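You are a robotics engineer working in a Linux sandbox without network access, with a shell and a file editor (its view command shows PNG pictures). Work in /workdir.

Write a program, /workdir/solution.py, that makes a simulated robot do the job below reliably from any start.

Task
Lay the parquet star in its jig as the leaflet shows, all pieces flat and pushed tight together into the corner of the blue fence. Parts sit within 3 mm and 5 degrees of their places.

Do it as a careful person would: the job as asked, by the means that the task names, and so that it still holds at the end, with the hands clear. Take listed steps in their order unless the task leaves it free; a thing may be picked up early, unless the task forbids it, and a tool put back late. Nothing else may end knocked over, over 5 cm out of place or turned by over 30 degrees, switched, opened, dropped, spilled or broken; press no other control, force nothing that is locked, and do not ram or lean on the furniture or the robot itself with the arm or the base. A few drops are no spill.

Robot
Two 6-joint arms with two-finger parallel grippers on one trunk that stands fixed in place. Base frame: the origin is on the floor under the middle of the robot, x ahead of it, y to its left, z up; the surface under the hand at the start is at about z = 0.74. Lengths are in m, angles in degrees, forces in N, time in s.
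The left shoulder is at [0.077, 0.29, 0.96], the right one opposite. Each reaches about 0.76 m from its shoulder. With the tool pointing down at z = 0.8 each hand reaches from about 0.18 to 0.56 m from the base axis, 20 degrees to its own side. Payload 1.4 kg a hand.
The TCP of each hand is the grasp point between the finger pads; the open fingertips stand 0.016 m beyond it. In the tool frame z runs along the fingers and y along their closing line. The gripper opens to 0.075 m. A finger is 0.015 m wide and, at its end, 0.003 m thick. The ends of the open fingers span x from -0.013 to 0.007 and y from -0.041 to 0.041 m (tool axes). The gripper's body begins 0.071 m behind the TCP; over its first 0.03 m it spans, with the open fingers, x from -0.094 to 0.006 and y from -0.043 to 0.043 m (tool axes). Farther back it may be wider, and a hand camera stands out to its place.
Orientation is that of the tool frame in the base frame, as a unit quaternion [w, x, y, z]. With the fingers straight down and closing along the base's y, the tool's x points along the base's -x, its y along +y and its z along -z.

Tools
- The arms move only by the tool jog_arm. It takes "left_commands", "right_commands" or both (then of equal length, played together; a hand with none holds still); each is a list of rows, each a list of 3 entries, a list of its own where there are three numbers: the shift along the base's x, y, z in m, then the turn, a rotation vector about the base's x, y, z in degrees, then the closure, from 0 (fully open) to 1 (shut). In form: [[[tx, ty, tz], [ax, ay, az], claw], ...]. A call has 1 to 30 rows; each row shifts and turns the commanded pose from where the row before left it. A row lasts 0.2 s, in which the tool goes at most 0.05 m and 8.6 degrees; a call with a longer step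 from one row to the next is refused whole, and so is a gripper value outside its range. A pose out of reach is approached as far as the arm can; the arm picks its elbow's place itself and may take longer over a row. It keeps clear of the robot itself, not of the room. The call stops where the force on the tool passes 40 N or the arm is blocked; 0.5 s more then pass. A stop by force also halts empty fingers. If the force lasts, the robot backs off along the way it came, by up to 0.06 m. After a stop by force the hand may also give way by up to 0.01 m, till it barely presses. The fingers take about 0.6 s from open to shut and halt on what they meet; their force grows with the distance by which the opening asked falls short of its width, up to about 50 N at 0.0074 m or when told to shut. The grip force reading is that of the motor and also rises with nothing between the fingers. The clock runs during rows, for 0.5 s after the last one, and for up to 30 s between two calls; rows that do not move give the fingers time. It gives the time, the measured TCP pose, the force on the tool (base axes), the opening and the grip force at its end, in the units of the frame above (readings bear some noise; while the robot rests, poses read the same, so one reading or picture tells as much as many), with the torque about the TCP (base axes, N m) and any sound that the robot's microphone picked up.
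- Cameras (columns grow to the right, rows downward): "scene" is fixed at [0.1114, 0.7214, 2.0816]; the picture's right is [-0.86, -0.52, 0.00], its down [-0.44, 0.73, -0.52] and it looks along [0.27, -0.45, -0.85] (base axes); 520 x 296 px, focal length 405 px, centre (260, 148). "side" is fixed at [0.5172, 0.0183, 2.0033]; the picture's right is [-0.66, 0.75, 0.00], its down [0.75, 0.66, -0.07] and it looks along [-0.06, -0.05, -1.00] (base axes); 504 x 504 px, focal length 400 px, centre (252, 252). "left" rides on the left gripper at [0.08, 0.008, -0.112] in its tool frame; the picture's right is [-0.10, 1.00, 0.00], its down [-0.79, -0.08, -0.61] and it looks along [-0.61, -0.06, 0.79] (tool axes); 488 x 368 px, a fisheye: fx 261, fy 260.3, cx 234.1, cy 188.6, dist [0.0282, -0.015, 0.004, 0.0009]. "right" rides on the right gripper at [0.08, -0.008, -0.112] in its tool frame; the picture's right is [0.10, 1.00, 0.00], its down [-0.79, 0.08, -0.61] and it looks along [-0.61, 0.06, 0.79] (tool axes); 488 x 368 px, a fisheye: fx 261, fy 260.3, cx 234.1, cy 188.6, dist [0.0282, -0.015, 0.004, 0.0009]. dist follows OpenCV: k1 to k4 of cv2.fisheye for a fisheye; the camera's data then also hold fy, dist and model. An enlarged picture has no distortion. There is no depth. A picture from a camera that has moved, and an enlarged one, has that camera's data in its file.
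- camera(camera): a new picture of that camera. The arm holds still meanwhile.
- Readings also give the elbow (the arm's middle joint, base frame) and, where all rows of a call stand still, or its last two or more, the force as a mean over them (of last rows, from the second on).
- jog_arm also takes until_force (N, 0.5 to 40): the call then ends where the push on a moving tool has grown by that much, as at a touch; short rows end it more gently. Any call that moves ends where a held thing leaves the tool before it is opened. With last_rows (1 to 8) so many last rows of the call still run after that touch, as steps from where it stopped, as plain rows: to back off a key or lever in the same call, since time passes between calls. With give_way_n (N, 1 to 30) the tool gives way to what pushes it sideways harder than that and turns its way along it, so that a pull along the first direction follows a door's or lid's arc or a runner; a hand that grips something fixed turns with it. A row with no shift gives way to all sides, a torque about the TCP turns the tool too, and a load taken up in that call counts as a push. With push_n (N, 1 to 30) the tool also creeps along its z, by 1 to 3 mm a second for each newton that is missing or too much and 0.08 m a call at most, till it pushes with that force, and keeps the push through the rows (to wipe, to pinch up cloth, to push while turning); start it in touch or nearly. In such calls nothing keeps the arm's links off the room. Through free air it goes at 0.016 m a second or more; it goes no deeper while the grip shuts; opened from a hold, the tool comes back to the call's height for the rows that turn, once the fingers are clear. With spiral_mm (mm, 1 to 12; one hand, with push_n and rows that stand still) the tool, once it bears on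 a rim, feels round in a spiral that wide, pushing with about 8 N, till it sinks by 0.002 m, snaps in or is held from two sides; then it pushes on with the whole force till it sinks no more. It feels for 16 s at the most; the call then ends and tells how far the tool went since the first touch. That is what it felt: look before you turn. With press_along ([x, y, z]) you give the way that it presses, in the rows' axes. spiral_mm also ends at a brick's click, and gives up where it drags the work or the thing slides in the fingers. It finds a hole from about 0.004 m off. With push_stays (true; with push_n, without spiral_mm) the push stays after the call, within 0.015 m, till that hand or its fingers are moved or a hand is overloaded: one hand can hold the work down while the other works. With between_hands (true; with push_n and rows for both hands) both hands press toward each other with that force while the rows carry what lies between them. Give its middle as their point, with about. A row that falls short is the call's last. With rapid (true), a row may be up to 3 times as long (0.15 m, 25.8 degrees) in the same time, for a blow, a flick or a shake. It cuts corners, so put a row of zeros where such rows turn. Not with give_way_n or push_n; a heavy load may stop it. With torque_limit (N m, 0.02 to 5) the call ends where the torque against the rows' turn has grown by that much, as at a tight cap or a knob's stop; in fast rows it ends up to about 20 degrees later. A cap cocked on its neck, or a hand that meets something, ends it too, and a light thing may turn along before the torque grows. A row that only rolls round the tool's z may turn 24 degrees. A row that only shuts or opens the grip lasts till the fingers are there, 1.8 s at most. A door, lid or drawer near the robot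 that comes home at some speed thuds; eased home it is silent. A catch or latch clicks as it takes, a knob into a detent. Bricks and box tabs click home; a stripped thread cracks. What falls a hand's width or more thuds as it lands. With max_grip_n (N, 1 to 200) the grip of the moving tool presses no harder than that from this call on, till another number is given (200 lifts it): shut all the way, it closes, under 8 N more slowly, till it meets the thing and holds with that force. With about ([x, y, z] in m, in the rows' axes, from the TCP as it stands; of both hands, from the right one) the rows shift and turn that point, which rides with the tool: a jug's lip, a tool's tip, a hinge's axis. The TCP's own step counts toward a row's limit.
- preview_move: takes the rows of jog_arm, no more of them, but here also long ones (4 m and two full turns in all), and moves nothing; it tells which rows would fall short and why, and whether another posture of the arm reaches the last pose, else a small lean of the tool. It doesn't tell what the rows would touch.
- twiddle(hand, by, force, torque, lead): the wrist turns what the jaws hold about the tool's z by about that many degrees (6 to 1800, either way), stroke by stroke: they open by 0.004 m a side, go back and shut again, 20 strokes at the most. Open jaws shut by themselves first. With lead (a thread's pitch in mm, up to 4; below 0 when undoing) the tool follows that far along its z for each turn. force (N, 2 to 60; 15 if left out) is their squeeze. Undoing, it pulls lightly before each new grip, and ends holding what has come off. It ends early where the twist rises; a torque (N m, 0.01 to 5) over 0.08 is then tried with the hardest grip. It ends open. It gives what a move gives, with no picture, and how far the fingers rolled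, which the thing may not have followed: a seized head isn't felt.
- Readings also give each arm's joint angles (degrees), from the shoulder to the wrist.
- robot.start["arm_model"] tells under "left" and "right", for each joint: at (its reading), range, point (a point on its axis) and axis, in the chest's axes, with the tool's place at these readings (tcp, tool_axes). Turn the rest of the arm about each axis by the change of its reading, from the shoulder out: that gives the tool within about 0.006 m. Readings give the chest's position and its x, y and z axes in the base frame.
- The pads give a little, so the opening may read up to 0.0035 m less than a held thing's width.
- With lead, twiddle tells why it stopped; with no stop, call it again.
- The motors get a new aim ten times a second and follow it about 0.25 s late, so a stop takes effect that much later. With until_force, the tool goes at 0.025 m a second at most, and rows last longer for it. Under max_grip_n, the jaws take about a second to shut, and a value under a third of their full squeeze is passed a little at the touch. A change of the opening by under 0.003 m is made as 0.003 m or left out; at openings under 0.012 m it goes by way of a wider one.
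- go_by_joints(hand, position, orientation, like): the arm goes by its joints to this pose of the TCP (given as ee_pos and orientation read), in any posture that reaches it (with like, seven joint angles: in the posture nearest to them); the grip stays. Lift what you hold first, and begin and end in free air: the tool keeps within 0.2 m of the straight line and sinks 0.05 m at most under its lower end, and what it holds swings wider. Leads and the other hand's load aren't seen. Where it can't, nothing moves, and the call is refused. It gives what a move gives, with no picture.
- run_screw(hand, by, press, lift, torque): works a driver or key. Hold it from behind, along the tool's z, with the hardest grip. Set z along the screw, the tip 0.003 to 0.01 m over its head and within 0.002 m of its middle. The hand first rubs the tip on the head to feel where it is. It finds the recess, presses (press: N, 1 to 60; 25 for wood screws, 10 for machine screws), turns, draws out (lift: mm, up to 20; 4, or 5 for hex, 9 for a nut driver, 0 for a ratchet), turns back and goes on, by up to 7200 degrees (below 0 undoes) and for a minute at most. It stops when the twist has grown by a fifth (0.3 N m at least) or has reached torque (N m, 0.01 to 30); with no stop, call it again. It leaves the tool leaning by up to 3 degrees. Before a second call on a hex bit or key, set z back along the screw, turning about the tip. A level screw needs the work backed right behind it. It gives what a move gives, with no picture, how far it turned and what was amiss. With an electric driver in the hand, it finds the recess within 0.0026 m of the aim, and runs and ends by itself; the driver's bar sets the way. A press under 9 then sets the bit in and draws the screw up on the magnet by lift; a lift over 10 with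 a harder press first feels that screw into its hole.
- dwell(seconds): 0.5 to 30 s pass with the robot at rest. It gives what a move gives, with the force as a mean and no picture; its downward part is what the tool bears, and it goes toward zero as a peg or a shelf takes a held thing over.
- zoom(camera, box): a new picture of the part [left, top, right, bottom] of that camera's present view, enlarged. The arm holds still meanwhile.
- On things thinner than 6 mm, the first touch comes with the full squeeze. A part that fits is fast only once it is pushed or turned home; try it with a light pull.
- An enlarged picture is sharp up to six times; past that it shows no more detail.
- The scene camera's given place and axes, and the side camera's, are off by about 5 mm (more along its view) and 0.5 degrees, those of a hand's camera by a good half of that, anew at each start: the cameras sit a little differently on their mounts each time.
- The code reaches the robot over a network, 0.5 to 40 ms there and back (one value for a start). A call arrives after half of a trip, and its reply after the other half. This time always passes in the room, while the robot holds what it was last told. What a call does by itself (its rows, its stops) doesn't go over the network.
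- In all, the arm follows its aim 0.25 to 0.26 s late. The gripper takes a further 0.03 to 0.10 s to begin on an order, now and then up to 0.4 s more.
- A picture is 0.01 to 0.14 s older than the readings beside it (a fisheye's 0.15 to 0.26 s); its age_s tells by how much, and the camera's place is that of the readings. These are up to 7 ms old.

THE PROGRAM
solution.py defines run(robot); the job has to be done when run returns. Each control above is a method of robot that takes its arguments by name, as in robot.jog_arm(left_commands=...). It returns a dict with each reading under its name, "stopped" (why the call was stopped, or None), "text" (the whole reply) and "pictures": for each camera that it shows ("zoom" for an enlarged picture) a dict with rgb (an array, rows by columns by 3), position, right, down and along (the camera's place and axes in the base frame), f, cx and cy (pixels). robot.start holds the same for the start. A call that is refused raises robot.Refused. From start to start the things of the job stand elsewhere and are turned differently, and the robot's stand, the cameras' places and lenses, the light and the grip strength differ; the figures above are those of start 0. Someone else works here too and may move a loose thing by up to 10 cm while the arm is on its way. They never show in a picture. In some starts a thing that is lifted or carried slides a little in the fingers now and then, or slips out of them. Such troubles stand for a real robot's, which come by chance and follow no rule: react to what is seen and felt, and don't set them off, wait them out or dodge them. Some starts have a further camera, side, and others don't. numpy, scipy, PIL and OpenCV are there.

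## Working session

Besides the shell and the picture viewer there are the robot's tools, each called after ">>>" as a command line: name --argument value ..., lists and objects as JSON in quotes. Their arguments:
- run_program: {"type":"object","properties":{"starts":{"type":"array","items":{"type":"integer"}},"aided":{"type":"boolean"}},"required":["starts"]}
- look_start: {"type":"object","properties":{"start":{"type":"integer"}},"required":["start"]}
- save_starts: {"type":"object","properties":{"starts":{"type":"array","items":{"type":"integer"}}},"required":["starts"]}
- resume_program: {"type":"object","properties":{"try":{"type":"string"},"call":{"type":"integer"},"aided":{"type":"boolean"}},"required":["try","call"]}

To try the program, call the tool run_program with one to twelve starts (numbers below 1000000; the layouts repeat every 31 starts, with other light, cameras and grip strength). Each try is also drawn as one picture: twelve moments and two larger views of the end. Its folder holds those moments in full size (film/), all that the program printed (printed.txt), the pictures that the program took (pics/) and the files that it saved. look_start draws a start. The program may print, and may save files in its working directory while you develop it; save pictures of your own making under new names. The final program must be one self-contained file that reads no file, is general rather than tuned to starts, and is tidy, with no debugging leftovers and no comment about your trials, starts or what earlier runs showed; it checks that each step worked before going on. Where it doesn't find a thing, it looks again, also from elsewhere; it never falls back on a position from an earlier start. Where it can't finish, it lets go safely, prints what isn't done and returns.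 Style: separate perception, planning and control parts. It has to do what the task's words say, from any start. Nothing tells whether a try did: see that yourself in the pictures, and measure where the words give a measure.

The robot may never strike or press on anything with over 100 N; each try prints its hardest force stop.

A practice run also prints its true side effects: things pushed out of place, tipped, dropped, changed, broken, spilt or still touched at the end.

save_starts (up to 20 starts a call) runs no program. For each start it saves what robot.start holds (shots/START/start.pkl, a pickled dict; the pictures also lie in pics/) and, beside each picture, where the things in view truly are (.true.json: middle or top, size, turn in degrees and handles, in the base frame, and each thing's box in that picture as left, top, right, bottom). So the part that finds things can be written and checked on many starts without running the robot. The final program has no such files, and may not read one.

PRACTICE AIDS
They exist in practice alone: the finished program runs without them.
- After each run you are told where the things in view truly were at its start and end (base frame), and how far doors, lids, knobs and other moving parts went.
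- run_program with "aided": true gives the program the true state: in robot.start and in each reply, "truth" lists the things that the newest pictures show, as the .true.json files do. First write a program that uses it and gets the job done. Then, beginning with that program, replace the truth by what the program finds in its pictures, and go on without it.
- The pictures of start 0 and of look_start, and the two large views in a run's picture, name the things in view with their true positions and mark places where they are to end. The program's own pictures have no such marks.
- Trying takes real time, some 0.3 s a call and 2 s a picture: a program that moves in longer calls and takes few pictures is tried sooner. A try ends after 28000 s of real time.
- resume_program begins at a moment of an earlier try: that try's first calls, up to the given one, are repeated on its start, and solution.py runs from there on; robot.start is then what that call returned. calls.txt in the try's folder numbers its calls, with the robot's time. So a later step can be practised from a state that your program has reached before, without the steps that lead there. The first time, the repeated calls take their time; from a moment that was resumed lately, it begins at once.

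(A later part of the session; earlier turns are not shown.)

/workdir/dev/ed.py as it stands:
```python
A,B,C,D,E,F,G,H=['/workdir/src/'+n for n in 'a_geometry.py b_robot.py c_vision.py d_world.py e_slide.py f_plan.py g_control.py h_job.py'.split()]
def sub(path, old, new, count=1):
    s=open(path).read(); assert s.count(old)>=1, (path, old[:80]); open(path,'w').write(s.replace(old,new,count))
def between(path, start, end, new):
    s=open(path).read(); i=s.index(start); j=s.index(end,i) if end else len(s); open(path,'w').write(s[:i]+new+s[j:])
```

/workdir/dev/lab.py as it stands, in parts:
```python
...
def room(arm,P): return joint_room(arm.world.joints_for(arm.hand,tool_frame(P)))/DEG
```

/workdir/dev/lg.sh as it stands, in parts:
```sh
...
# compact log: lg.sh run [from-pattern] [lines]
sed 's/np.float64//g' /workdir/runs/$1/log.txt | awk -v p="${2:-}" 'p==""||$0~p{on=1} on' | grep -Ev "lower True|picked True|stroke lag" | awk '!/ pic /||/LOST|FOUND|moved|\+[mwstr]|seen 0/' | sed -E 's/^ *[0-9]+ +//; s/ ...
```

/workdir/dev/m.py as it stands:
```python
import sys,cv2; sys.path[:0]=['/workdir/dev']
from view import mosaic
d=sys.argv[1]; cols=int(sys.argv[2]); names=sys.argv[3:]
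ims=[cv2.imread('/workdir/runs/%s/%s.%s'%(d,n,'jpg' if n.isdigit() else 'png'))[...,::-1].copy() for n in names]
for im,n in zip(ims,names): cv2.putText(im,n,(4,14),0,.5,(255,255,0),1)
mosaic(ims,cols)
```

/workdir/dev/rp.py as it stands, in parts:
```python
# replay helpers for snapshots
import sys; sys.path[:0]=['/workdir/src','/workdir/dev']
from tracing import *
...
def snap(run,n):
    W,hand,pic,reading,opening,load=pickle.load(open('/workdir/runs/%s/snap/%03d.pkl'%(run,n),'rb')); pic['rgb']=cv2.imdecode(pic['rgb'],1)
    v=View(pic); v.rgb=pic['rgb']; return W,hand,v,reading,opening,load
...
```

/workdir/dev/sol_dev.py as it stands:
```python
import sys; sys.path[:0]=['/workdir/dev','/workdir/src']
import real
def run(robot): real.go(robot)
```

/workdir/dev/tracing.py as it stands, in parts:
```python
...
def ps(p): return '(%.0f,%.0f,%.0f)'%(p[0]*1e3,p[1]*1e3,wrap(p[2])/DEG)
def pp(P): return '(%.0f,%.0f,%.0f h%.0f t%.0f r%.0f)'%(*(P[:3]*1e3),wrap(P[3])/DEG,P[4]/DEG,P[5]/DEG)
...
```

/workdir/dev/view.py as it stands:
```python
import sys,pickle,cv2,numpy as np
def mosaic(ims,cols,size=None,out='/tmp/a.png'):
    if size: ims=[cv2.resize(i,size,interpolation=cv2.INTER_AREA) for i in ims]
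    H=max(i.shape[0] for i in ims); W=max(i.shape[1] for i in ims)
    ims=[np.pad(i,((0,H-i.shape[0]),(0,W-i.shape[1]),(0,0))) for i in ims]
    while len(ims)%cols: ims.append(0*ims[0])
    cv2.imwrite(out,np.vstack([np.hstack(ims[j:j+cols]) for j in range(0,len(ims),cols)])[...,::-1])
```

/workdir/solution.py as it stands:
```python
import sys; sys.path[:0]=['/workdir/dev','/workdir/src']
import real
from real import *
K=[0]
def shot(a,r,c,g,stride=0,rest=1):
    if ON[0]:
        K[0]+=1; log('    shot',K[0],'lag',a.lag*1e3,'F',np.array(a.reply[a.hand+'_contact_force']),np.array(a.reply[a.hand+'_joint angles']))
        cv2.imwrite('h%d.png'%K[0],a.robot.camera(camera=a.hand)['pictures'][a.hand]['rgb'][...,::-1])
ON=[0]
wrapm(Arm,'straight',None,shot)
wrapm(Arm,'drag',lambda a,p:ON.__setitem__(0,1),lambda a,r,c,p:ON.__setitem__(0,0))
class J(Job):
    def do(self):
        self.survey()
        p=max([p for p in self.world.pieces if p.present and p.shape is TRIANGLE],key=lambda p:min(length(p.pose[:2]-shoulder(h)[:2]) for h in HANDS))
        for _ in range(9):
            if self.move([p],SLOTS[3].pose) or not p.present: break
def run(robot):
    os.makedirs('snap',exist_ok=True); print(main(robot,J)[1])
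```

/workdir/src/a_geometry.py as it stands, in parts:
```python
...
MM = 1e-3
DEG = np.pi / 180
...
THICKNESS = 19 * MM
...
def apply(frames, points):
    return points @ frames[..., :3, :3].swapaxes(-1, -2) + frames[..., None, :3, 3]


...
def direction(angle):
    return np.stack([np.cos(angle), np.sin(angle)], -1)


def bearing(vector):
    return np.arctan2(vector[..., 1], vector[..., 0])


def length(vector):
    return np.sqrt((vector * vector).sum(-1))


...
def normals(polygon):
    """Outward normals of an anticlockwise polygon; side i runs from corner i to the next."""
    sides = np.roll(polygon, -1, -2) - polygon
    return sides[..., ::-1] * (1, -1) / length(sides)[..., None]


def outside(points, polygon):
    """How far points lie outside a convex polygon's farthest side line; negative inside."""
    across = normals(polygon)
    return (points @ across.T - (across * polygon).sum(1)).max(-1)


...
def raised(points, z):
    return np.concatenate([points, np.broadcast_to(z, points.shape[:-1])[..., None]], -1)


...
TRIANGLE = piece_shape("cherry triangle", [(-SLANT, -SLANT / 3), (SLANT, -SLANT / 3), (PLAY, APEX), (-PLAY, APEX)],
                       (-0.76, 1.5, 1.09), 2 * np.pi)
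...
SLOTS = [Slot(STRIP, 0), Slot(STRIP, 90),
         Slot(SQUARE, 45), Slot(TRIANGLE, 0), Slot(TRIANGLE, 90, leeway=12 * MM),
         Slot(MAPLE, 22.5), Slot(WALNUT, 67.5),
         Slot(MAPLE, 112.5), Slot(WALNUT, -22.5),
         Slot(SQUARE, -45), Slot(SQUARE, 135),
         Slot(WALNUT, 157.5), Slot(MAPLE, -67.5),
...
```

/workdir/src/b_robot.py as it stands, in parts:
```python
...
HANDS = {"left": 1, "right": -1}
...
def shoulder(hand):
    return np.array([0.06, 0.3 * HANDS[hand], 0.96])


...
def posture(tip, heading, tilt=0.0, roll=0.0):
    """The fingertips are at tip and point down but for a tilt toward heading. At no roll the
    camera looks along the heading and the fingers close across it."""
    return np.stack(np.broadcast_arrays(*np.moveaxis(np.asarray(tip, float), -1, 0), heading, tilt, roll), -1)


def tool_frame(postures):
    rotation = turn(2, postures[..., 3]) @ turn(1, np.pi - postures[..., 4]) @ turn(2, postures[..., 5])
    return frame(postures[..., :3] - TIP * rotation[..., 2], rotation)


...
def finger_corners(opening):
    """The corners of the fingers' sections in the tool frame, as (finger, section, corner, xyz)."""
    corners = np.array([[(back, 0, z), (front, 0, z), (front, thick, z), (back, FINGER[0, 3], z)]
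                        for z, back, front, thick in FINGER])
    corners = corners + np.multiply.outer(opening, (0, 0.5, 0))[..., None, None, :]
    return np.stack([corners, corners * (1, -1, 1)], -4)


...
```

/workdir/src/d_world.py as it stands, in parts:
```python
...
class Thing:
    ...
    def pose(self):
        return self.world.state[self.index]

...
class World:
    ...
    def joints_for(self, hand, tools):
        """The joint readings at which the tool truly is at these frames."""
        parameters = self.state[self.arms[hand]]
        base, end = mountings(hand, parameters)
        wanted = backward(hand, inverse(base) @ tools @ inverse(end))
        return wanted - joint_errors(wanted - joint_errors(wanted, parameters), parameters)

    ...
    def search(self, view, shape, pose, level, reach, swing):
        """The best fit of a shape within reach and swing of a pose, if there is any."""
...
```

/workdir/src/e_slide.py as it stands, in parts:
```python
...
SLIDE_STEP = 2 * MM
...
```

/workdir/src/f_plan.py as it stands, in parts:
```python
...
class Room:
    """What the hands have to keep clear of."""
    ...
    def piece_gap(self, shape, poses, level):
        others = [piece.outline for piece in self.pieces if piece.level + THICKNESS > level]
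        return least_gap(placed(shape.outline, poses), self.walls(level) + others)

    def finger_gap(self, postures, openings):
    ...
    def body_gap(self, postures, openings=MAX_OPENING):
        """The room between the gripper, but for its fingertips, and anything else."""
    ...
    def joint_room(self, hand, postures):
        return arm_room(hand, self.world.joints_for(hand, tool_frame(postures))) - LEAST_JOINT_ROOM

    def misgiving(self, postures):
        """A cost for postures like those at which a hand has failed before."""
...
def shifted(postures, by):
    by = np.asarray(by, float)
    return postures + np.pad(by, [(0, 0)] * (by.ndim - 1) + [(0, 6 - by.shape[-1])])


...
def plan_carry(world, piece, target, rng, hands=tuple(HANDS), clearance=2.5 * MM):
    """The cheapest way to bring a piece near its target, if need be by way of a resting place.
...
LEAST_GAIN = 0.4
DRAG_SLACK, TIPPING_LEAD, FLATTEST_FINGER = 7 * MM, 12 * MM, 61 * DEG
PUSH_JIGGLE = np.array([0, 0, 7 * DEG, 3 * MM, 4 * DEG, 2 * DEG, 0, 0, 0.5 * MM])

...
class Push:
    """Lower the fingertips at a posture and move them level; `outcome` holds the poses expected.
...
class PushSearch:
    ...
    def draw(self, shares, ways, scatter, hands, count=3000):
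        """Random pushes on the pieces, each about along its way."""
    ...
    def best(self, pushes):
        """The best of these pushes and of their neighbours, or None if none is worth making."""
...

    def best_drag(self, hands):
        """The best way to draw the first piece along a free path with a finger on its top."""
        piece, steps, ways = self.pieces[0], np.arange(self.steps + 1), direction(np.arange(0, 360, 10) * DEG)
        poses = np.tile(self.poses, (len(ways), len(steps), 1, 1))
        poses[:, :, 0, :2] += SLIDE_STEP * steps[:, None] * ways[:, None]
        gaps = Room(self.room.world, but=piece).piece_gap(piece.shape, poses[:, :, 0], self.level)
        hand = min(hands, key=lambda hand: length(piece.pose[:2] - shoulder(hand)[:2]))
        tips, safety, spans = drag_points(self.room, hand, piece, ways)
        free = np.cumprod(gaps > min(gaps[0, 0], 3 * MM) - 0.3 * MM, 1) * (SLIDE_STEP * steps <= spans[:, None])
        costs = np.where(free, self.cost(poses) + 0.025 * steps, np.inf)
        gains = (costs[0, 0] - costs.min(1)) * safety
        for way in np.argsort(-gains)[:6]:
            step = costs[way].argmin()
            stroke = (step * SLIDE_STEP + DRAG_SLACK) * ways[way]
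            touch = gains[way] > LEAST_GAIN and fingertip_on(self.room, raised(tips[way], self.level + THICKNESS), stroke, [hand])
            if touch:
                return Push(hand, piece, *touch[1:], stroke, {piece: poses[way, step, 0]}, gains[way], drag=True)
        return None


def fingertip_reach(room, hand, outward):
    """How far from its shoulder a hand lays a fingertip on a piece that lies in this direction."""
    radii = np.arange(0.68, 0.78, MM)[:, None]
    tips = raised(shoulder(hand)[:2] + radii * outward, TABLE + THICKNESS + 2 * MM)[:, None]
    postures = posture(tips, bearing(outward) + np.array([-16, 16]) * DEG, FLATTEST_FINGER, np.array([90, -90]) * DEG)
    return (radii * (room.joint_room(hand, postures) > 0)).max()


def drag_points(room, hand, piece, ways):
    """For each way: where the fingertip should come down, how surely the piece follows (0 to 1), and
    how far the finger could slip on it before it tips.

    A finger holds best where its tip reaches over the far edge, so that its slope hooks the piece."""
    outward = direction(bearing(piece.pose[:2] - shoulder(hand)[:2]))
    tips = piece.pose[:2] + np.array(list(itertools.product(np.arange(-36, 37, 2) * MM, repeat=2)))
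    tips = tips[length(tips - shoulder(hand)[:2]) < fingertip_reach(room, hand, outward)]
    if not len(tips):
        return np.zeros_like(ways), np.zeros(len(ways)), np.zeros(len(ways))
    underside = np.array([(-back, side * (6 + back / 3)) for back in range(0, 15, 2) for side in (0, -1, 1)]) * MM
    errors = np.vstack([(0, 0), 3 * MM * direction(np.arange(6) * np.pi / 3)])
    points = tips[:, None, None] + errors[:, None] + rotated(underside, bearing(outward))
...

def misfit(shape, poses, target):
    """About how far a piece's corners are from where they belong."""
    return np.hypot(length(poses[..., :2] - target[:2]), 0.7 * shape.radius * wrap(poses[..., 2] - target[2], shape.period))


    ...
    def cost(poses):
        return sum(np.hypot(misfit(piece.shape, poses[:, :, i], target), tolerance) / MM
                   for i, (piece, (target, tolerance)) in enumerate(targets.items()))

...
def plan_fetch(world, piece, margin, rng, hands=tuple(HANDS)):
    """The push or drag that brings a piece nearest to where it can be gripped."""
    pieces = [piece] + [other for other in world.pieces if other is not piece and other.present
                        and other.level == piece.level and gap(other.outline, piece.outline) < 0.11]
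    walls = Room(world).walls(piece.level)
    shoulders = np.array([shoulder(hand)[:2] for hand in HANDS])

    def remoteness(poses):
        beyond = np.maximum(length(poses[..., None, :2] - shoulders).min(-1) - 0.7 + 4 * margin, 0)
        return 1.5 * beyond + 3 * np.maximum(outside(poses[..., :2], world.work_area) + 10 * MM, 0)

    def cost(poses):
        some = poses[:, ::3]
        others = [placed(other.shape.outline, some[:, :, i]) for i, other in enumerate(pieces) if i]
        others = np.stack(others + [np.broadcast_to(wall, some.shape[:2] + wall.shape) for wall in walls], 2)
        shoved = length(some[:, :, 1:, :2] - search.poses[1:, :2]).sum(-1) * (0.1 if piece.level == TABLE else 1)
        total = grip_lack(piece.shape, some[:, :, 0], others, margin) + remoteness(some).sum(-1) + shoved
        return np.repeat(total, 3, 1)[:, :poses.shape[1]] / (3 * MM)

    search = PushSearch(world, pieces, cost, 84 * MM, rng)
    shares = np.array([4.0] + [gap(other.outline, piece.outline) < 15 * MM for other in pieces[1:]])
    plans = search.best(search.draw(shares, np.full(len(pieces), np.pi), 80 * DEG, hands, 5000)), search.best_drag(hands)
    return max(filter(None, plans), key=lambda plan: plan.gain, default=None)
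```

```bash
cd /workdir; tail -12 runs/028_start19/log.txt | cut -c1-200; cat > /tmp/e1.py <<'E'
import sys; sys.path[:0]=['/workdir/dev']
from ed import *
between(F,'''    def best_drag(self, hands):''','''def misfit(''','''    def best_drag(self, hands):
        """The best way to draw the first piece along a free path with a finger laid on its top."""
        piece, steps, ways = self.pieces[0], np.arange(self.steps + 1), direction(np.arange(0, 360, 10) * DEG)
        poses = np.tile(self.poses, (len(ways), len(steps), 1, 1))
        poses[:, :, 0, :2] += SLIDE_STEP * steps[:, None] * ways[:, None]
        gaps = Room(self.room.world, but=piece).piece_gap(piece.shape, poses[:, :, 0], self.level)
        costs = np.where(np.cumprod(gaps > min(gaps[0, 0], 3 * MM) - 0.3 * MM, 1), self.cost(poses) + 0.025 * steps, np.inf)
        gains = costs[0, 0] - costs
        hand = min(hands, key=lambda hand: length(piece.pose[:2] - shoulder(hand)[:2]))
        plans = []
        for side, tilt, opening in itertools.product((1, -1), DRAG_TILTS, (0, 35 * MM)):
            heading = bearing(piece.pose[:2] - shoulder(hand)[:2]) - side * 16 * DEG
            postures, touches, wedges = finger_on_top(piece, heading, tilt, side * np.pi / 2, opening)
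            usable = (self.room.joint_room(hand, postures) > 0) & (self.room.body_gap(postures, opening) > 6 * MM)
            if not usable.any():
                continue
            postures, touches, wedges = postures[usable], touches[usable], wedges[usable]
            steady = np.tanh(-outside(touches + TIPPING_LEAD * ways[:, None, None], piece.outline) / (5 * MM))
            holds = np.clip(0.3 + np.moveaxis(wedges @ ways.T, -1, 0), 0, 1)
            odds = (steady * holds).mean(-1) - 0.07 * self.room.misgiving(postures) - 2 * length(touches[:, 0] - piece.pose[:2])
            for way, touch in enumerate(odds.argmax(1)):
                slip = outside(touches[touch, 0] + (SLIDE_STEP * steps[:, None] + TIPPING_LEAD / 2) * ways[way], piece.outline)
                step = gains[way, :max((slip < 0).sum(), 7)].argmax()
                plans.append(Push(hand, piece, postures[touch], opening, (step * SLIDE_STEP + DRAG_SLACK) * ways[way],
                                  {piece: poses[way, step, 0]}, gains[way, step] * odds[way, touch] * (1 - tilt / 4), drag=True))
        for plan in sorted(plans, key=lambda plan: -plan.gain):
            end = shifted(plan.posture, plan.stroke)[None]
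            if plan.gain > LEAST_GAIN and self.room.body_gap(end, plan.opening) > 6 * MM and self.room.joint_room(hand, end) > 0:
                return plan
        return None


def finger_on_top(piece, heading, tilt, roll, opening):
    """Postures that lay a slanting finger on a piece; for each, and for some errors of it, where the
    finger touches and which way it wedges the piece. It wedges where its tip reaches over an edge."""
    bare = posture(np.zeros(3), heading, tilt, roll)
    edges = min(apply(tool_frame(bare), finger_corners(opening)[:, :2, 2:]), key=lambda finger: finger[..., 2].min())
    tip = edges[0].mean(0)
    underside = np.linspace(edges[0], edges[1], 14)[:9]
    underside = np.concatenate([underside.mean(1, keepdims=True), underside], 1).reshape(-1, 3) - tip
    errors = np.vstack([(0, 0), 3 * MM * direction(np.arange(6) * np.pi / 3)])
    tips = piece.pose[:2] + np.array(list(itertools.product(np.arange(-36, 37, 2) * MM, repeat=2)))
    points = tips[:, None, None] + errors[:, None] + underside[:, :2]
    over = outside(points, piece.outline) < 0
    usable, first = over.any(-1).all(-1), over.argmax(-1)
    touches = np.take_along_axis(points, first[..., None, None], 2)[usable, :, 0]
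    across = normals(piece.outline)
    crossed = (touches @ across.T - (across * piece.outline).sum(1)).argmax(-1)
    return (shifted(bare, raised(tips[usable], piece.level + THICKNESS) - tip), touches,
            -across[crossed] * (first[usable, :, None] > 2))


''')
sub(F,'DRAG_SLACK, TIPPING_LEAD, FLATTEST_FINGER = 7 * MM, 12 * MM, 61 * DEG\n','DRAG_SLACK, TIPPING_LEAD = 7 * MM, 12 * MM\nDRAG_TILTS = np.array([48, 56, 62]) * DEG\n')
between(F,'''    plans = search.best(search.draw(shares''',None,'''    drag = search.best_drag(hands)
    if drag and length(piece.pose[:2] - shoulders).min() > 0.675:
        return drag
    push = search.best(search.draw(shares, np.full(len(pieces), np.pi), 80 * DEG, hands, 5000))
    return max(filter(None, (push, drag)), key=lambda plan: plan.gain, default=None)
''')
E
python /tmp/e1.py; cat dev/rp.py | head -30; cat > /tmp/t.py <<'E'
import sys; sys.path[:0]=['/workdir/src','/workdir/dev']
from tracing import *
import time
for run,n in (('028_start22',15),('027_start22',15),('027_start22',20),('027_start19',17),('028_start22',16)):
    W=pickle.load(open('/workdir/runs/%s/snap/%03d.pkl'%(run,n),'rb'))[0]
    p=max([p for p in W.pieces if p.present and p.shape is TRIANGLE],key=lambda p:min(length(p.pose[:2]-shoulder(h)[:2]) for h in HANDS))
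    for k in range(8):
        t=time.time(); q=plan_fetch(W,p,.014,np.random.default_rng(0))
        if not q: print('none',ps(p.pose)); break
        print('DRAG' if q.drag else 'PUSH',ps(p.pose),pp(q.posture),'open %.0f'%(q.opening*1e3),(q.stroke*1e3).round(),'gain %.1f'%q.gain,'%.1fs'%(time.time()-t))
        W.state[p.index]=q.outcome[p]
        if plan_carry(W,p,SLOTS[3].pose,np.random.default_rng(0)): break
    print()
E
python /tmp/t.py
```

```text
 157 CARRY left t19 (634,607,-126) (641,607,749 h54 t45 r0) open 56 -> (-53,-121,90) final cost 2.3
 158     lower True [ 0.18 -0.21  0.13] F [-7.5 -3.1  1.5]
 159     picked True 37.2
 167       pic 40 l tip [1.04 0.61 0.4 ] seen 1 0.50 J0.50 held 0.74 [-6.   -0.08 -5.13] 6.1
 168     lower False [ 0.27 -1.24  7.26] F [-1.2  1.   6.9]
 171       pic 41 l tip [0.02 0.01 0.01] seen 0 0.00  held 0.87 [10.19 -0.16 -6.8 ] 0.7
 173     lower True [1.04 0.56 3.26] F [3.4 0.5 5.3]
 176       pic 42 l tip [0.02 0.01 0.01] seen 1 0.70 J0.70 LOST t19 0.94
 178       pic 43 l tip [ 0.87  0.77 -1.4 ] seen 5 0.74 J0.85 FOUND t19(594,83,88)
 178    carried True off [ 2.17 -5.78] -1.3
 178 DONE {'search': 1, 'fetch': 8, 'push': 8, 'carry': 1} cpu 35
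 178 
# replay helpers for snapshots
import sys; sys.path[:0]=['/workdir/src','/workdir/dev']
from tracing import *
from t12 import draw
from view import mosaic
def snap(run,n):
    W,hand,pic,reading,opening,load=pickle.load(open('/workdir/runs/%s/snap/%03d.pkl'%(run,n),'rb')); pic['rgb']=cv2.imdecode(pic['rgb'],1)
    v=View(pic); v.rgb=pic['rgb']; return W,hand,v,reading,opening,load
def annotate(W,v,k=1):
    im=cv2.resize(v.rgb,None,fx=k,fy=k,interpolation=cv2.INTER_CUBIC)
    for p in W.things: draw(v,im,p.shape,p.pose,p.level,(0,255,0) if p.seen_at==W.pictures else (255,0,255),k)
    return im
DRAG (789,149,-85) (802,175,761 h-28 t62 r90) open 0 [-19.  -3.] gain 5.4 0.7s
DRAG (777,147,-85) (798,167,761 h-28 t62 r90) open 0 [-25.   0.] gain 9.2 0.7s
DRAG (759,147,-85) (794,143,761 h-28 t62 r90) open 0 [-31.   5.] gain 13.5 0.7s
DRAG (735,151,-85) (765,151,761 h-28 t48 r90) open 0 [-36.   6.] gain 16.3 0.7s
PUSH (706,156,-85) (730,181,750 h-5 t44 r-37) open 0 [-69. -48.] gain 47.3 1.2s

DRAG (787,152,-84) (802,177,761 h-28 t62 r90) open 0 [-19.  -3.] gain 5.6 0.6s
DRAG (775,149,-84) (797,169,761 h-28 t62 r90) open 0 [-25.  -4.] gain 9.7 0.6s
DRAG (758,146,-84) (787,144,761 h-28 t62 r90) open 0 [-31.   5.] gain 13.3 0.6s
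DRAG (734,150,-84) (766,152,761 h-29 t48 r90) open 0 [-37.   0.] gain 17.3 0.7s
PUSH (704,150,-84) (712,185,750 h-20 t43 r-43) open 0 [-28. -79.] gain 43.0 1.2s
DRAG (680,105,-39) (708,113,761 h-1 t48 r-90) open 0 [-19.   0.] gain 2.2 1.1s
Traceback (most recent call last):
  File "/tmp/t.py", line 5, in <module>
    W=pickle.load(open('/workdir/runs/%s/snap/%03d.pkl'%(run,n),'rb'))[0]
                  ~~~~^^^^^^^^^^^^^^^^^^^^^^^^^^^^^^^^^^^^^^^^^^^^^^^
FileNotFoundError: [Errno 2] No such file or directory: '/workdir/runs/027_start22/snap/020.pkl'
```

```bash
cd /workdir; cp dev/sol_dev.py solution.py
```

```text
(no output)
```

>>> run_program --starts '[84,95,82,85,77,86]'

```text
start 84: the program ran to its end; ended at 1985 s after 779 calls; force stops 0; side effects: none; picture: runs/029_start84/film.png
truly, at the start (base frame, m): maple diamond middle [0.249, 0.123, 0.749], turned -130.0 degrees; walnut diamond middle [0.25, -0.32, 0.749], turned 60.0 degrees; maple diamond middle [0.371, 0.107, 0.749], turned 176.0 degrees; walnut diamond middle [0.25, -0.195, 0.749], turned -71.0 degrees; maple diamond middle [0.274, -0.466, 0.749], turned 36.0 degrees; walnut diamond middle [0.243, 0.251, 0.749], turned -142.0 degrees; maple diamond middle [0.498, -0.591, 0.749], turned -161.0 degrees; walnut diamond middle [0.359, 0.229, 0.749], turned -101.0 degrees; oak square middle [0.409, 0.392, 0.749], turned -7.0 degrees; cherry triangle middle [0.787, 0.162, 0.749], turned -84.0 degrees; ash border strip middle [0.515, 0.205, 0.749], turned -90.0 degrees; oak square middle [0.411, -0.46, 0.749], turned 121.0 degrees; cherry triangle middle [0.662, -0.472, 0.749], turned -91.0 degrees; ash border strip middle [0.513, -0.408, 0.749], turned -84.0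 degrees; oak square middle [0.446, 0.2, 0.749], turned 53.0 degrees; cherry triangle middle [0.316, 0.372, 0.749], turned 176.0 degrees
truly, at the end (base frame, m): maple diamond middle [0.374, -0.118, 0.761], turned -157.0 degrees; walnut diamond middle [0.468, -0.118, 0.761], turned -23.0 degrees; maple diamond middle [0.402, -0.052, 0.761], turned 113.0 degrees; walnut diamond middle [0.402, -0.145, 0.761], turned -112.0 degrees; maple diamond middle [0.441, -0.145, 0.761], turned 112.0 degrees; walnut diamond middle [0.374, -0.079, 0.761], turned 158.0 degrees; maple diamond middle [0.468, -0.079, 0.761], turned -158.0 degrees; walnut diamond middle [0.441, -0.052, 0.761], turned -112.0 degrees; oak square middle [0.356, -0.165, 0.761], turned -180.0 degrees; cherry triangle middle [0.347, -0.099, 0.761], turned -90.0 degrees; ash border strip middle [0.421, -0.208, 0.761], turned 0.0 degrees; oak square middle [0.487, -0.033, 0.761], turned 90.0 degrees; cherry triangle middle [0.421, -0.172, 0.761], turned 0.0 degrees; ash border strip middle [0.528, -0.099, 0.761], turned 90.0 degrees; oak square middle [0.355, -0.033, 0.761], turned -90.0 degrees; cherry triangle middle [0.421, -0.025, 0.761], turned 180.0 degrees
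DONE {'carry': 22, 'push': 55, 'fetch': 10} cpu 220 max err 1.8

start 95: the program ran to its end; ended at 1699 s after 678 calls; force stops 0; side effects: none; picture: runs/029_start95/film.png
truly, at the start (base frame, m): maple diamond middle [0.322, 0.235, 0.749], turned -94.0 degrees; walnut diamond middle [0.303, -0.312, 0.749], turned -85.0 degrees; maple diamond middle [0.302, -0.038, 0.749], turned 116.0 degrees; walnut diamond middle [0.394, -0.263, 0.749], turned -72.0 degrees; maple diamond middle [0.317, -0.453, 0.749], turned -97.0 degrees; walnut diamond middle [0.404, 0.508, 0.749], turned 60.0 degrees; maple diamond middle [0.407, -0.394, 0.749], turned -78.0 degrees; walnut diamond middle [0.38, 0.357, 0.749], turned -71.0 degrees; oak square middle [0.465, 0.187, 0.749], turned -109.0 degrees; cherry triangle middle [0.774, 0.312, 0.749], turned -56.0 degrees; ash border strip middle [0.552, 0.319, 0.749], turned -90.0 degrees; oak square middle [0.486, -0.218, 0.749], turned -96.0 degrees; cherry triangle middle [0.694, -0.406, 0.749], turned -39.0 degrees; ash border strip middle [0.572, -0.299, 0.749], turned -93.0 degrees; oak square middle [0.477, 0.312, 0.749], turned -35.0 degrees; cherry triangle middle [0.284, 0.389, 0.749], turned -174.0 degrees
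truly, at the end (base frame, m): maple diamond middle [0.452, 0.048, 0.761], turned -68.0 degrees; walnut diamond middle [0.452, -0.045, 0.761], turned -113.0 degrees; maple diamond middle [0.424, -0.018, 0.761], turned 23.0 degrees; walnut diamond middle [0.518, -0.018, 0.761], turned -23.0 degrees; maple diamond middle [0.491, -0.045, 0.761], turned -68.0 degrees; walnut diamond middle [0.491, 0.048, 0.761], turned -113.0 degrees; maple diamond middle [0.518, 0.021, 0.761], turned 22.0 degrees; walnut diamond middle [0.423, 0.021, 0.761], turned -22.0 degrees; oak square middle [0.405, -0.066, 0.761], turned 90.0 degrees; cherry triangle middle [0.397, 0.001, 0.761], turned -90.0 degrees; ash border strip middle [0.578, 0.001, 0.761], turned 90.0 degrees; oak square middle [0.537, -0.065, 0.761], turned 180.0 degrees; cherry triangle middle [0.545, 0.001, 0.761], turned 90.0 degrees; ash border strip middle [0.471, 0.108, 0.761], turned 180.0 degrees; oak square middle [0.537, 0.067, 0.761], turned 180.0 degrees; cherry triangle middle [0.471, -0.072, 0.761], turned 0.0 degrees
DONE {'carry': 22, 'push': 43, 'fetch': 7} cpu 189 max err 1.2

start 82: the program ran to its end; ended at 1668 s after 658 calls; force stops 0; side effects: none; picture: runs/029_start82/film.png
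truly, at the start (base frame, m): maple diamond middle [0.302, 0.331, 0.749], turned -120.0 degrees; walnut diamond middle [0.388, -0.125, 0.749], turned -76.0 degrees; maple diamond middle [0.382, 0.35, 0.749], turned -89.0 degrees; walnut diamond middle [0.303, 0.02, 0.749], turned 65.0 degrees; maple diamond middle [0.269, -0.241, 0.749], turned -119.0 degrees; walnut diamond middle [0.345, 0.474, 0.749], turned 179.0 degrees; maple diamond middle [0.38, -0.218, 0.749], turned 3.0 degrees; walnut diamond middle [0.574, 0.607, 0.749], turned 6.0 degrees; oak square middle [0.477, 0.305, 0.749], turned -92.0 degrees; cherry triangle middle [0.419, 0.598, 0.749], turned -151.0 degrees; ash border strip middle [0.564, 0.419, 0.749], turned -95.0 degrees; oak square middle [0.487, -0.107, 0.749], turned -81.0 degrees; cherry triangle middle [0.474, -0.291, 0.749], turned -163.0 degrees; ash border strip middle [0.563, -0.27, 0.749], turned -89.0 degrees; oak square middle [0.492, 0.393, 0.749], turned -82.0 degrees; cherry triangle middle [0.755, 0.471, 0.749], turned -168.0 degrees
truly, at the end (base frame, m): maple diamond middle [0.452, 0.148, 0.761], turned 112.0 degrees; walnut diamond middle [0.518, 0.082, 0.761], turned -23.0 degrees; maple diamond middle [0.518, 0.121, 0.761], turned 22.0 degrees; walnut diamond middle [0.452, 0.055, 0.761], turned 67.0 degrees; maple diamond middle [0.425, 0.082, 0.761], turned -158.0 degrees; walnut diamond middle [0.491, 0.148, 0.761], turned -113.0 degrees; maple diamond middle [0.491, 0.055, 0.761], turned 112.0 degrees; walnut diamond middle [0.424, 0.121, 0.761], turned -22.0 degrees; oak square middle [0.537, 0.036, 0.761], turned -90.0 degrees; cherry triangle middle [0.545, 0.101, 0.761], turned 90.0 degrees; ash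 border strip middle [0.578, 0.101, 0.761], turned 90.0 degrees; oak square middle [0.406, 0.167, 0.761], turned 0.0 degrees; cherry triangle middle [0.471, 0.175, 0.761], turned 180.0 degrees; ash border strip middle [0.471, 0.208, 0.761], turned -180.0 degrees; oak square middle [0.537, 0.167, 0.761], turned -90.0 degrees; cherry triangle middle [0.397, 0.101, 0.761], turned -90.0 degrees
DONE {'carry': 21, 'push': 42, 'fetch': 7} cpu 178 max err 1.4

start 85: the program ran to its end; ended at 1790 s after 698 calls; force stops 0; side effects: none; picture: runs/029_start85/film.png
truly, at the start (base frame, m): maple diamond middle [0.26, 0.254, 0.749], turned 65.0 degrees; walnut diamond middle [0.297, -0.157, 0.749], turned 169.0 degrees; maple diamond middle [0.374, 0.285, 0.749], turned -156.0 degrees; walnut diamond middle [0.405, -0.174, 0.749], turned -100.0 degrees; maple diamond middle [0.291, -0.395, 0.749], turned 51.0 degrees; walnut diamond middle [0.314, 0.408, 0.749], turned -88.0 degrees; maple diamond middle [0.388, -0.323, 0.749], turned -89.0 degrees; walnut diamond middle [0.431, 0.418, 0.749], turned -56.0 degrees; oak square middle [0.483, 0.284, 0.749], turned 84.0 degrees; cherry triangle middle [0.711, 0.354, 0.749], turned 171.0 degrees; ash border strip middle [0.563, 0.332, 0.749], turned -95.0 degrees; oak square middle [0.487, -0.161, 0.749], turned -90.0 degrees; cherry triangle middle [0.765, -0.221, 0.749], turned -158.0 degrees; ash border strip middle [0.562, -0.256, 0.749], turned -83.0 degrees; oak square middle [0.591, 0.572, 0.749], turned 105.0 degrees; cherry triangle middle [0.442, 0.582, 0.749], turned 70.0 degrees
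truly, at the end (base frame, m): maple diamond middle [0.425, 0.032, 0.761], turned 23.0 degrees; walnut diamond middle [0.452, 0.004, 0.761], turned -112.0 degrees; maple diamond middle [0.518, 0.071, 0.761], turned -158.0 degrees; walnut diamond middle [0.518, 0.032, 0.761], turned 158.0 degrees; maple diamond middle [0.491, 0.005, 0.761], turned -68.0 degrees; walnut diamond middle [0.425, 0.071, 0.761], turned -22.0 degrees; maple diamond middle [0.452, 0.098, 0.761], turned -68.0 degrees; walnut diamond middle [0.491, 0.098, 0.761], turned -112.0 degrees; oak square middle [0.537, 0.117, 0.761], turned 0.0 degrees; cherry triangle middle [0.471, 0.125, 0.761], turned -180.0 degrees; ash border strip middle [0.578, 0.051, 0.761], turned 90.0 degrees; oak square middle [0.537, -0.014, 0.761], turned -90.0 degrees; cherry triangle middle [0.397, 0.052, 0.761], turned -89.0 degrees; ash border strip middle [0.471, -0.058, 0.761], turned 0.0 degrees; oak square middle [0.406, -0.015, 0.761], turned 1.0 degrees; cherry triangle middle [0.472, -0.024, 0.761], turned 1.0 degrees
DONE {'carry': 21, 'push': 46, 'anew': 1, 'fetch': 3} cpu 219 max err 1.8

start 77: the program ran to its end; ended at 1549 s after 600 calls; force stops 0; side effects: none; picture: runs/029_start77/film.png
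truly, at the start (base frame, m): maple diamond middle [0.402, 0.21, 0.749], turned -7.0 degrees; walnut diamond middle [0.351, -0.226, 0.749], turned -86.0 degrees; maple diamond middle [0.325, 0.07, 0.749], turned 106.0 degrees; walnut diamond middle [0.417, -0.23, 0.749], turned -97.0 degrees; maple diamond middle [0.373, -0.435, 0.749], turned -99.0 degrees; walnut diamond middle [0.34, 0.344, 0.749], turned -130.0 degrees; maple diamond middle [0.448, -0.363, 0.749], turned -84.0 degrees; walnut diamond middle [0.433, 0.353, 0.749], turned -95.0 degrees; oak square middle [0.523, 0.211, 0.749], turned -95.0 degrees; cherry triangle middle [0.674, 0.502, 0.749], turned -13.0 degrees; ash border strip middle [0.588, 0.302, 0.749], turned -92.0 degrees; oak square middle [0.519, -0.208, 0.749], turned 4.0 degrees; cherry triangle middle [0.537, -0.376, 0.749], turned 166.0 degrees; ash border strip middle [0.621, -0.354, 0.749], turned 91.0 degrees; oak square middle [0.517, 0.323, 0.749], turned -91.0 degrees; cherry triangle middle [0.395, 0.463, 0.749], turned -148.0 degrees
truly, at the end (base frame, m): maple diamond middle [0.502, 0.048, 0.761], turned -68.0 degrees; walnut diamond middle [0.568, -0.018, 0.761], turned -23.0 degrees; maple diamond middle [0.475, -0.018, 0.761], turned 23.0 degrees; walnut diamond middle [0.474, 0.021, 0.761], turned -22.0 degrees; maple diamond middle [0.541, -0.045, 0.761], turned -68.0 degrees; walnut diamond middle [0.502, -0.045, 0.761], turned 68.0 degrees; maple diamond middle [0.568, 0.021, 0.761], turned 22.0 degrees; walnut diamond middle [0.541, 0.048, 0.761], turned -113.0 degrees; oak square middle [0.587, 0.067, 0.761], turned -90.0 degrees; cherry triangle middle [0.521, -0.073, 0.761], turned 1.0 degrees; ash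 border strip middle [0.628, 0.001, 0.761], turned 90.0 degrees; oak square middle [0.587, -0.065, 0.761], turned 0.0 degrees; cherry triangle middle [0.447, 0.0, 0.761], turned -90.0 degrees; ash border strip middle [0.521, 0.108, 0.761], turned 180.0 degrees; oak square middle [0.455, 0.067, 0.761], turned -180.0 degrees; cherry triangle middle [0.521, 0.075, 0.761], turned 180.0 degrees
DONE {'carry': 20, 'push': 38, 'fetch': 6, 'anew': 1} cpu 206 max err 2.3

start 86: the program ran to its end; ended at 1852 s after 739 calls; force stops 0; side effects: none; picture: runs/029_start86/film.png
truly, at the start (base frame, m): maple diamond middle [0.351, 0.291, 0.749], turned 83.0 degrees; walnut diamond middle [0.325, -0.042, 0.749], turned -85.0 degrees; maple diamond middle [0.419, 0.292, 0.749], turned -93.0 degrees; walnut diamond middle [0.461, -0.162, 0.749], turned 69.0 degrees; maple diamond middle [0.42, -0.315, 0.749], turned 152.0 degrees; walnut diamond middle [0.364, 0.405, 0.749], turned 5.0 degrees; maple diamond middle [0.538, -0.25, 0.749], turned 90.0 degrees; walnut diamond middle [0.505, 0.468, 0.749], turned -7.0 degrees; oak square middle [0.397, 0.56, 0.749], turned -85.0 degrees; cherry triangle middle [0.508, 0.305, 0.749], turned 50.0 degrees; ash border strip middle [0.618, 0.364, 0.749], turned -91.0 degrees; oak square middle [0.378, -0.159, 0.749], turned -95.0 degrees; cherry triangle middle [0.535, -0.487, 0.749], turned -173.0 degrees; ash border strip middle [0.627, -0.277, 0.749], turned -89.0 degrees; oak square middle [0.787, 0.39, 0.749], turned -159.0 degrees; cherry triangle middle [0.61, 0.547, 0.749], turned -153.0 degrees
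truly, at the end (base frame, m): maple diamond middle [0.502, 0.098, 0.761], turned 113.0 degrees; walnut diamond middle [0.568, 0.032, 0.761], turned -22.0 degrees; maple diamond middle [0.568, 0.071, 0.761], turned -157.0 degrees; walnut diamond middle [0.502, 0.005, 0.761], turned 67.0 degrees; maple diamond middle [0.474, 0.032, 0.761], turned -158.0 degrees; walnut diamond middle [0.474, 0.071, 0.761], turned -22.0 degrees; maple diamond middle [0.541, 0.005, 0.761], turned 112.0 degrees; walnut diamond middle [0.541, 0.098, 0.761], turned -112.0 degrees; oak square middle [0.587, 0.117, 0.761], turned -180.0 degrees; cherry triangle middle [0.521, -0.023, 0.761], turned 0.0 degrees; ash border strip middle [0.521, 0.158, 0.761], turned -180.0 degrees; oak square middle [0.587, -0.014, 0.761], turned -180.0 degrees; cherry triangle middle [0.446, 0.051, 0.761], turned -90.0 degrees; ash border strip middle [0.628, 0.051, 0.761], turned 90.0 degrees; oak square middle [0.455, -0.014, 0.761], turned 180.0 degrees; cherry triangle middle [0.595, 0.051, 0.761], turned 90.0 degrees
DONE {'search': 1, 'fetch': 6, 'push': 43, 'carry': 24} cpu 212 max err 1.7
```

```bash
cd /workdir; python - <<'E'
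import cv2,numpy as np
ims=[cv2.resize(cv2.imread('runs/029_start%d/end.png'%s),(440,440),interpolation=cv2.INTER_AREA) for s in (84,95,82,85,77,86)]
cv2.imwrite('/tmp/a.png',np.vstack([np.hstack(ims[:3]),np.hstack(ims[3:])]))
E
for s in 84 95 82 85 77 86; do echo == $s; grep -E "LOST|FOUND|lower False|picked False|carried False|STOPPED|ANEW|SEARCH|REVIEW|\+[mwstr]2[0-9]" runs/029_start$s/log.txt | sed -E 's/tip \[[^]]*\] //; s/([0-9]\.[0-9])[0-9]/\1/g; s/  +/ /g' | cut -c1-150 | head -14; done
```

```text
== 84
 382 pic 63 l seen 5 0.9 +s20(425,-211,-0)
 472 pic 78 l seen 12 0.8 J0.5 +r21(585,-142,90) held 0.8 [-1.1 0.1 0.4] 0.2
 859 pic 127 r seen 9 0.9 LOST r21 0.4
1200 REVIEW A(0.0,-1.3,-0.0) C(-1.3,-1.4,0.2) D(-1.2,-0.3,0.2)
== 95
 115 pic 25 r seen 7 0.8 J0.7 LOST t9 0.7
 122 pic 26 l seen 6 0.8 FOUND t9(272,400,-173)
 651 pic 98 l seen 17 0.8 +r20(642,59,93) held 0.9 [-2.0 -0.0 2.2] -0.2
 701 pic 105 l seen 0 0.0 LOST t5 0.7
 709 pic 106 l seen 1 0.6 FOUND t5(722,339,-54)
 734 pic 109 l seen 3 0.7 J0.7 LOST r20 0.7
 814 lower False [-13.4 1.8 7.3] F [-5. -2.5 26.1]
1107 REVIEW A(0.1,-1.2,0.0) S4(-0.2,-1.4,0.0) C(-0.9,-1.3,0.1) D(-1.0,-0.4,0.1)
== 82
1040 REVIEW A(0.1,-1.5,0.0) C(-0.9,-1.5,0.0) D(-1.3,-0.7,0.1)
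== 85
 88 pic 21 r seen 5 0.6 J0.7 +m20(769,240,54)
 94 ANEW A A(3.6,1.8,-2.6)
1062 REVIEW A(0.0,-1.1,0.0) B(-2.0,0.0,-0.0) S4(0.3,-1.1,0.1) C(-0.3,-1.4,-0.2) D(-1.7,-1.1,0.1)
== 77
 494 pic 79 r seen 11 0.8 +r20(681,6,88) held 0.9 [ 0.4 -0.0 -0.6] -0.1
 783 ANEW A A(-0.1,20.6,-180.0) T4(-1.2,-0.9,-0.5)
 991 REVIEW T4(-0.9,-1.1,0.1) C(-0.9,-1.2,0.1) D(-1.0,-0.4,0.0)
== 86
 52 SEARCH, have 19
 270 pic 54 l seen 4 0.5 +t20(574,-5,-136) held 0.7 [-5.8 -0.0 -5.5] 6.5
 272 lower False [-1.0 -3.9 6.7] F [-3. 2.1 6.7]
 281 pic 56 l seen 3 0.9 r15 moved 43 LOST t20 0.6
 944 lower False [8.1 0.8 8.9] F [-6.7 -3.7 13.6]
 952 lower False [ 9.1 0.6 11.5] F [-3.4 -2. 10.8]
 958 lower False [5.8 1.9 6.5] F [-0.8 -0.6 4.2]
 963 carried False off [ 139.3 -266.5] 57.6
 968 lower False [-18.7 4.7 8.2] F [-6.1 -6.1 29.5]
 968 picked False 45.0
 973 carried False off [ 140.1 -266.3] 57.7
1150 REVIEW T4(-0.6,0.9,0.3) C(-1.5,-1.1,0.2) D(-1.6,-0.4,0.0)
```

View /tmp/a.png

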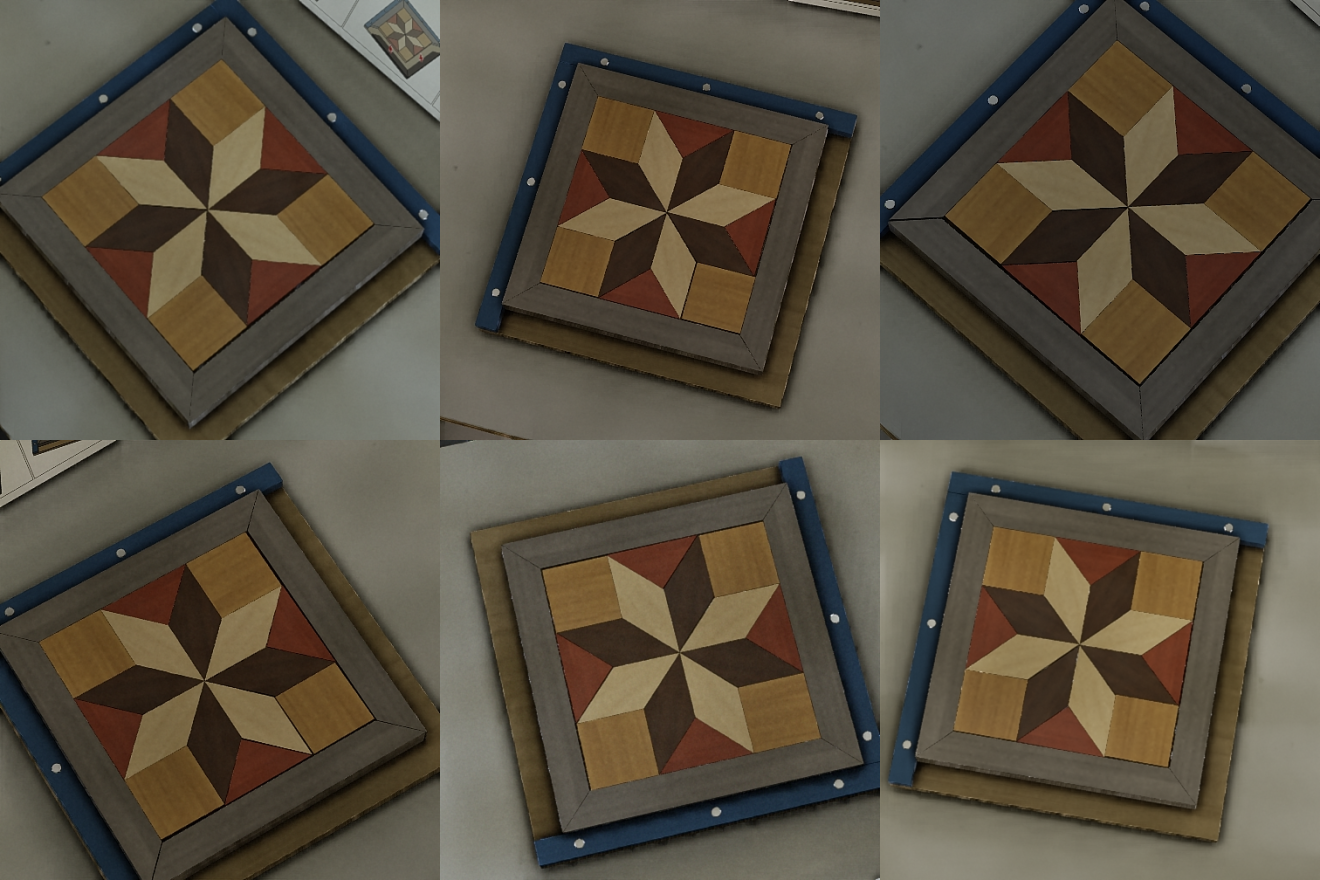

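```bash
cd /workdir; f(){ sed 's/np.float64//g' runs/$1/log.txt | awk -v a=$2 -v b=$3 '$1>=a&&$1<=b' | sed -E 's/([0-9]\.[0-9])[0-9]/\1/g; s/  +/ /g' | cut -c1-175; echo; }; f 029_start77 765 812; f 029_start86 935 1000; f 029_start95 805 822
```

```text
 771 pic 114 r tip [ 1.8 -2.6 0.5] seen 13 0.8 J0.7 r15 moved 4
 778 pic 115 r tip [-1.6 1.5 -1.1] seen 15 0.9 J0.8 
 783 pic 116 r tip [ 0.7 -0.3 1.6] seen 13 0.8 J0.6 
 783 ANEW A A(-0.1,20.6,-180.0) T4(-1.2,-0.9,-0.5)
 783 fetch ['r4']
 800 pic 117 l tip [0.4 1.7 0.5] seen 16 0.8 J0.7 r4 moved 269
 805 fetch ['r4']

 936 lower True [ 1.6 -0.2 0.6] F [-0.1 0.9 2.2]
 937 picked True 26.6
 942 pic 143 r tip [-0.0 -2.2 2.5] seen 14 0.7 held 0.6 [-5.4 -0.0 -6.0] 5.9
 944 lower False [8.1 0.8 8.9] F [-6.7 -3.7 13.6]
 948 pic 144 r tip [-1.2 1.1 -0.2] seen 7 0.6 held 0.7 [-4.8 -0.0 3.4] 6.7
 952 lower False [ 9.1 0.6 11.5] F [-3.4 -2. 10.8]
 958 lower False [5.8 1.9 6.5] F [-0.8 -0.6 4.2]
 963 pic 145 r tip [ 1.2 -0.1 1.1] seen 1 0.7 r16 moved 9
 963 carried False off [ 139.3 -266.5] 57.6
 963 CARRY right r16 (626,-368,55) (617,-381,748 h55 t35 r0) open 46 -> (-130,-243,0) final cost 3.0
 968 lower False [-18.7 4.7 8.2] F [-6.1 -6.1 29.5]
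 968 picked False 45.0
 973 pic 146 r tip [-0.4 0.0 -0.7] seen 1 0.7 
 973 carried False off [ 140.1 -266.3] 57.7
 973 CARRY right r16 (627,-368,55) (640,-350,749 h55 t45 r0) open 46 -> (-130,-243,0) final cost 3.2
 976 lower True [-1.3 -0.1 1.0] F [0.4 0. 1.4]
 977 picked True 27.0
 983 pic 147 r tip [-0.3 -2.5 -0.3] seen 14 0.7 held 0.8 [-1.1 -0.0 0.2] 0.1
 984 lower True [-2.4 -0.1 0.3] F [0.2 0. 0.8]
 991 pic 148 r tip [ 0.1 -0.4 0.7] seen 16 0.9 
 991 carried True off [-5.1 0.8] -0.0

 809 pic 117 l tip [-1.5 0.9 1.1] seen 1 0.7 
 811 PUSH left r3 (605,367,-94) (636,291,748 h3 t20 r0) open 75 by [-30. 1.] gain 7.8 expect (587,368,-97)
 814 lower False [-13.4 1.8 7.3] F [-5. -2.5 26.1]
 817 pic 118 l tip [ 0.0 -0.9 -0.5] seen 1 0.7 
 817 pushed (605,369,-94) miss [18.8 0.7] 3.5 | D7(-0.0,0.9,-0.8) S4(-1.0,0.1,0.8) T3(-0.4,0.9,-0.8)
 817 fetch ['r3', 'r14']
 820 PUSH left r3 (605,369,-94) (634,306,749 h35 t30 r0) open 0 by [-36. -0.] gain 8.8 expect (587,369,-102)
```

```bash
cd /workdir; cat > /tmp/t.py <<'E'
import sys; sys.path[:0]=['/workdir/src','/workdir/dev']
from rp import *
for run,n,hand,P,op in (('029_start95',118,'left',(636,291,748,3,20,0),.075),('029_start86',146,'right',(617,-381,748,55,35,0),.046),('029_start86',146,'right',(640,-350,749,55,45,0),.046)):
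    W=snap(run,n)[0]; P=np.r_[np.array(P[:3])*MM,np.array(P[3:])*DEG]
    print(run,W.joints_for(hand,tool_frame(P))/DEG,'offs',W.state[W.arms[hand]][OFFSETS]/DEG,'finger',Room(W).finger_gap(P[None],op)*1e3,'body',Room(W).body_gap(P[None],op)*1e3)
E
python /tmp/t.py; head -c 600 runs/029_start95/calls.txt; python dev/m.py 029_start86 3 142 143 144 145 146 147
```

```text
029_start95 [ 1.47 75.78 32.66 49.01 90.58  3.66] offs [-0.01  0.4  -0.08  2.45  0.66  0.25] finger [5.89] body [28.22]
029_start86 [-12.28  75.5   35.17  51.4   55.44 -67.3 ] offs [-2.3   1.4   0.2   3.82  1.71  1.77] finger [8.84] body [51.07]
029_start86 [-11.34  75.07  39.65  41.03  46.69 -62.77] offs [-2.3   1.4   0.2   3.82  1.71  1.77] finger [8.45] body [5.56]
1 6.5 s jog_arm
2 8.4 s jog_arm
3 14.3 s jog_arm
4 14.3 s camera
5 19.5 s jog_arm
6 19.5 s camera
7 23.2 s jog_arm
8 23.2 s camera
9 26.0 s jog_arm
10 26.0 s camera
11 30.4 s jog_arm
12 30.4 s camera
13 36.1 s jog_arm
14 36.1 s camera
15 39.0 s jog_arm
16 39.0 s camera
17 45.0 s jog_arm
18 45.0 s camera
19 50.4 s jog_arm
20 50.4 s camera
21 54.1 s jog_arm
22 54.1 s camera
23 57.0 s jog_arm
24 57.0 s camera
25 61.3 s jog_arm
26 61.3 s camera
27 67.0 s jog_arm
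28 67.0 s camera
29 70.0 s jog_arm
30 70.0 s camera
31 74.5 s jog_arm
32 74.5 s camera
33 79.5 s jog_arm
34 81.4 s jog_arm
35 82.8 s jog_
```

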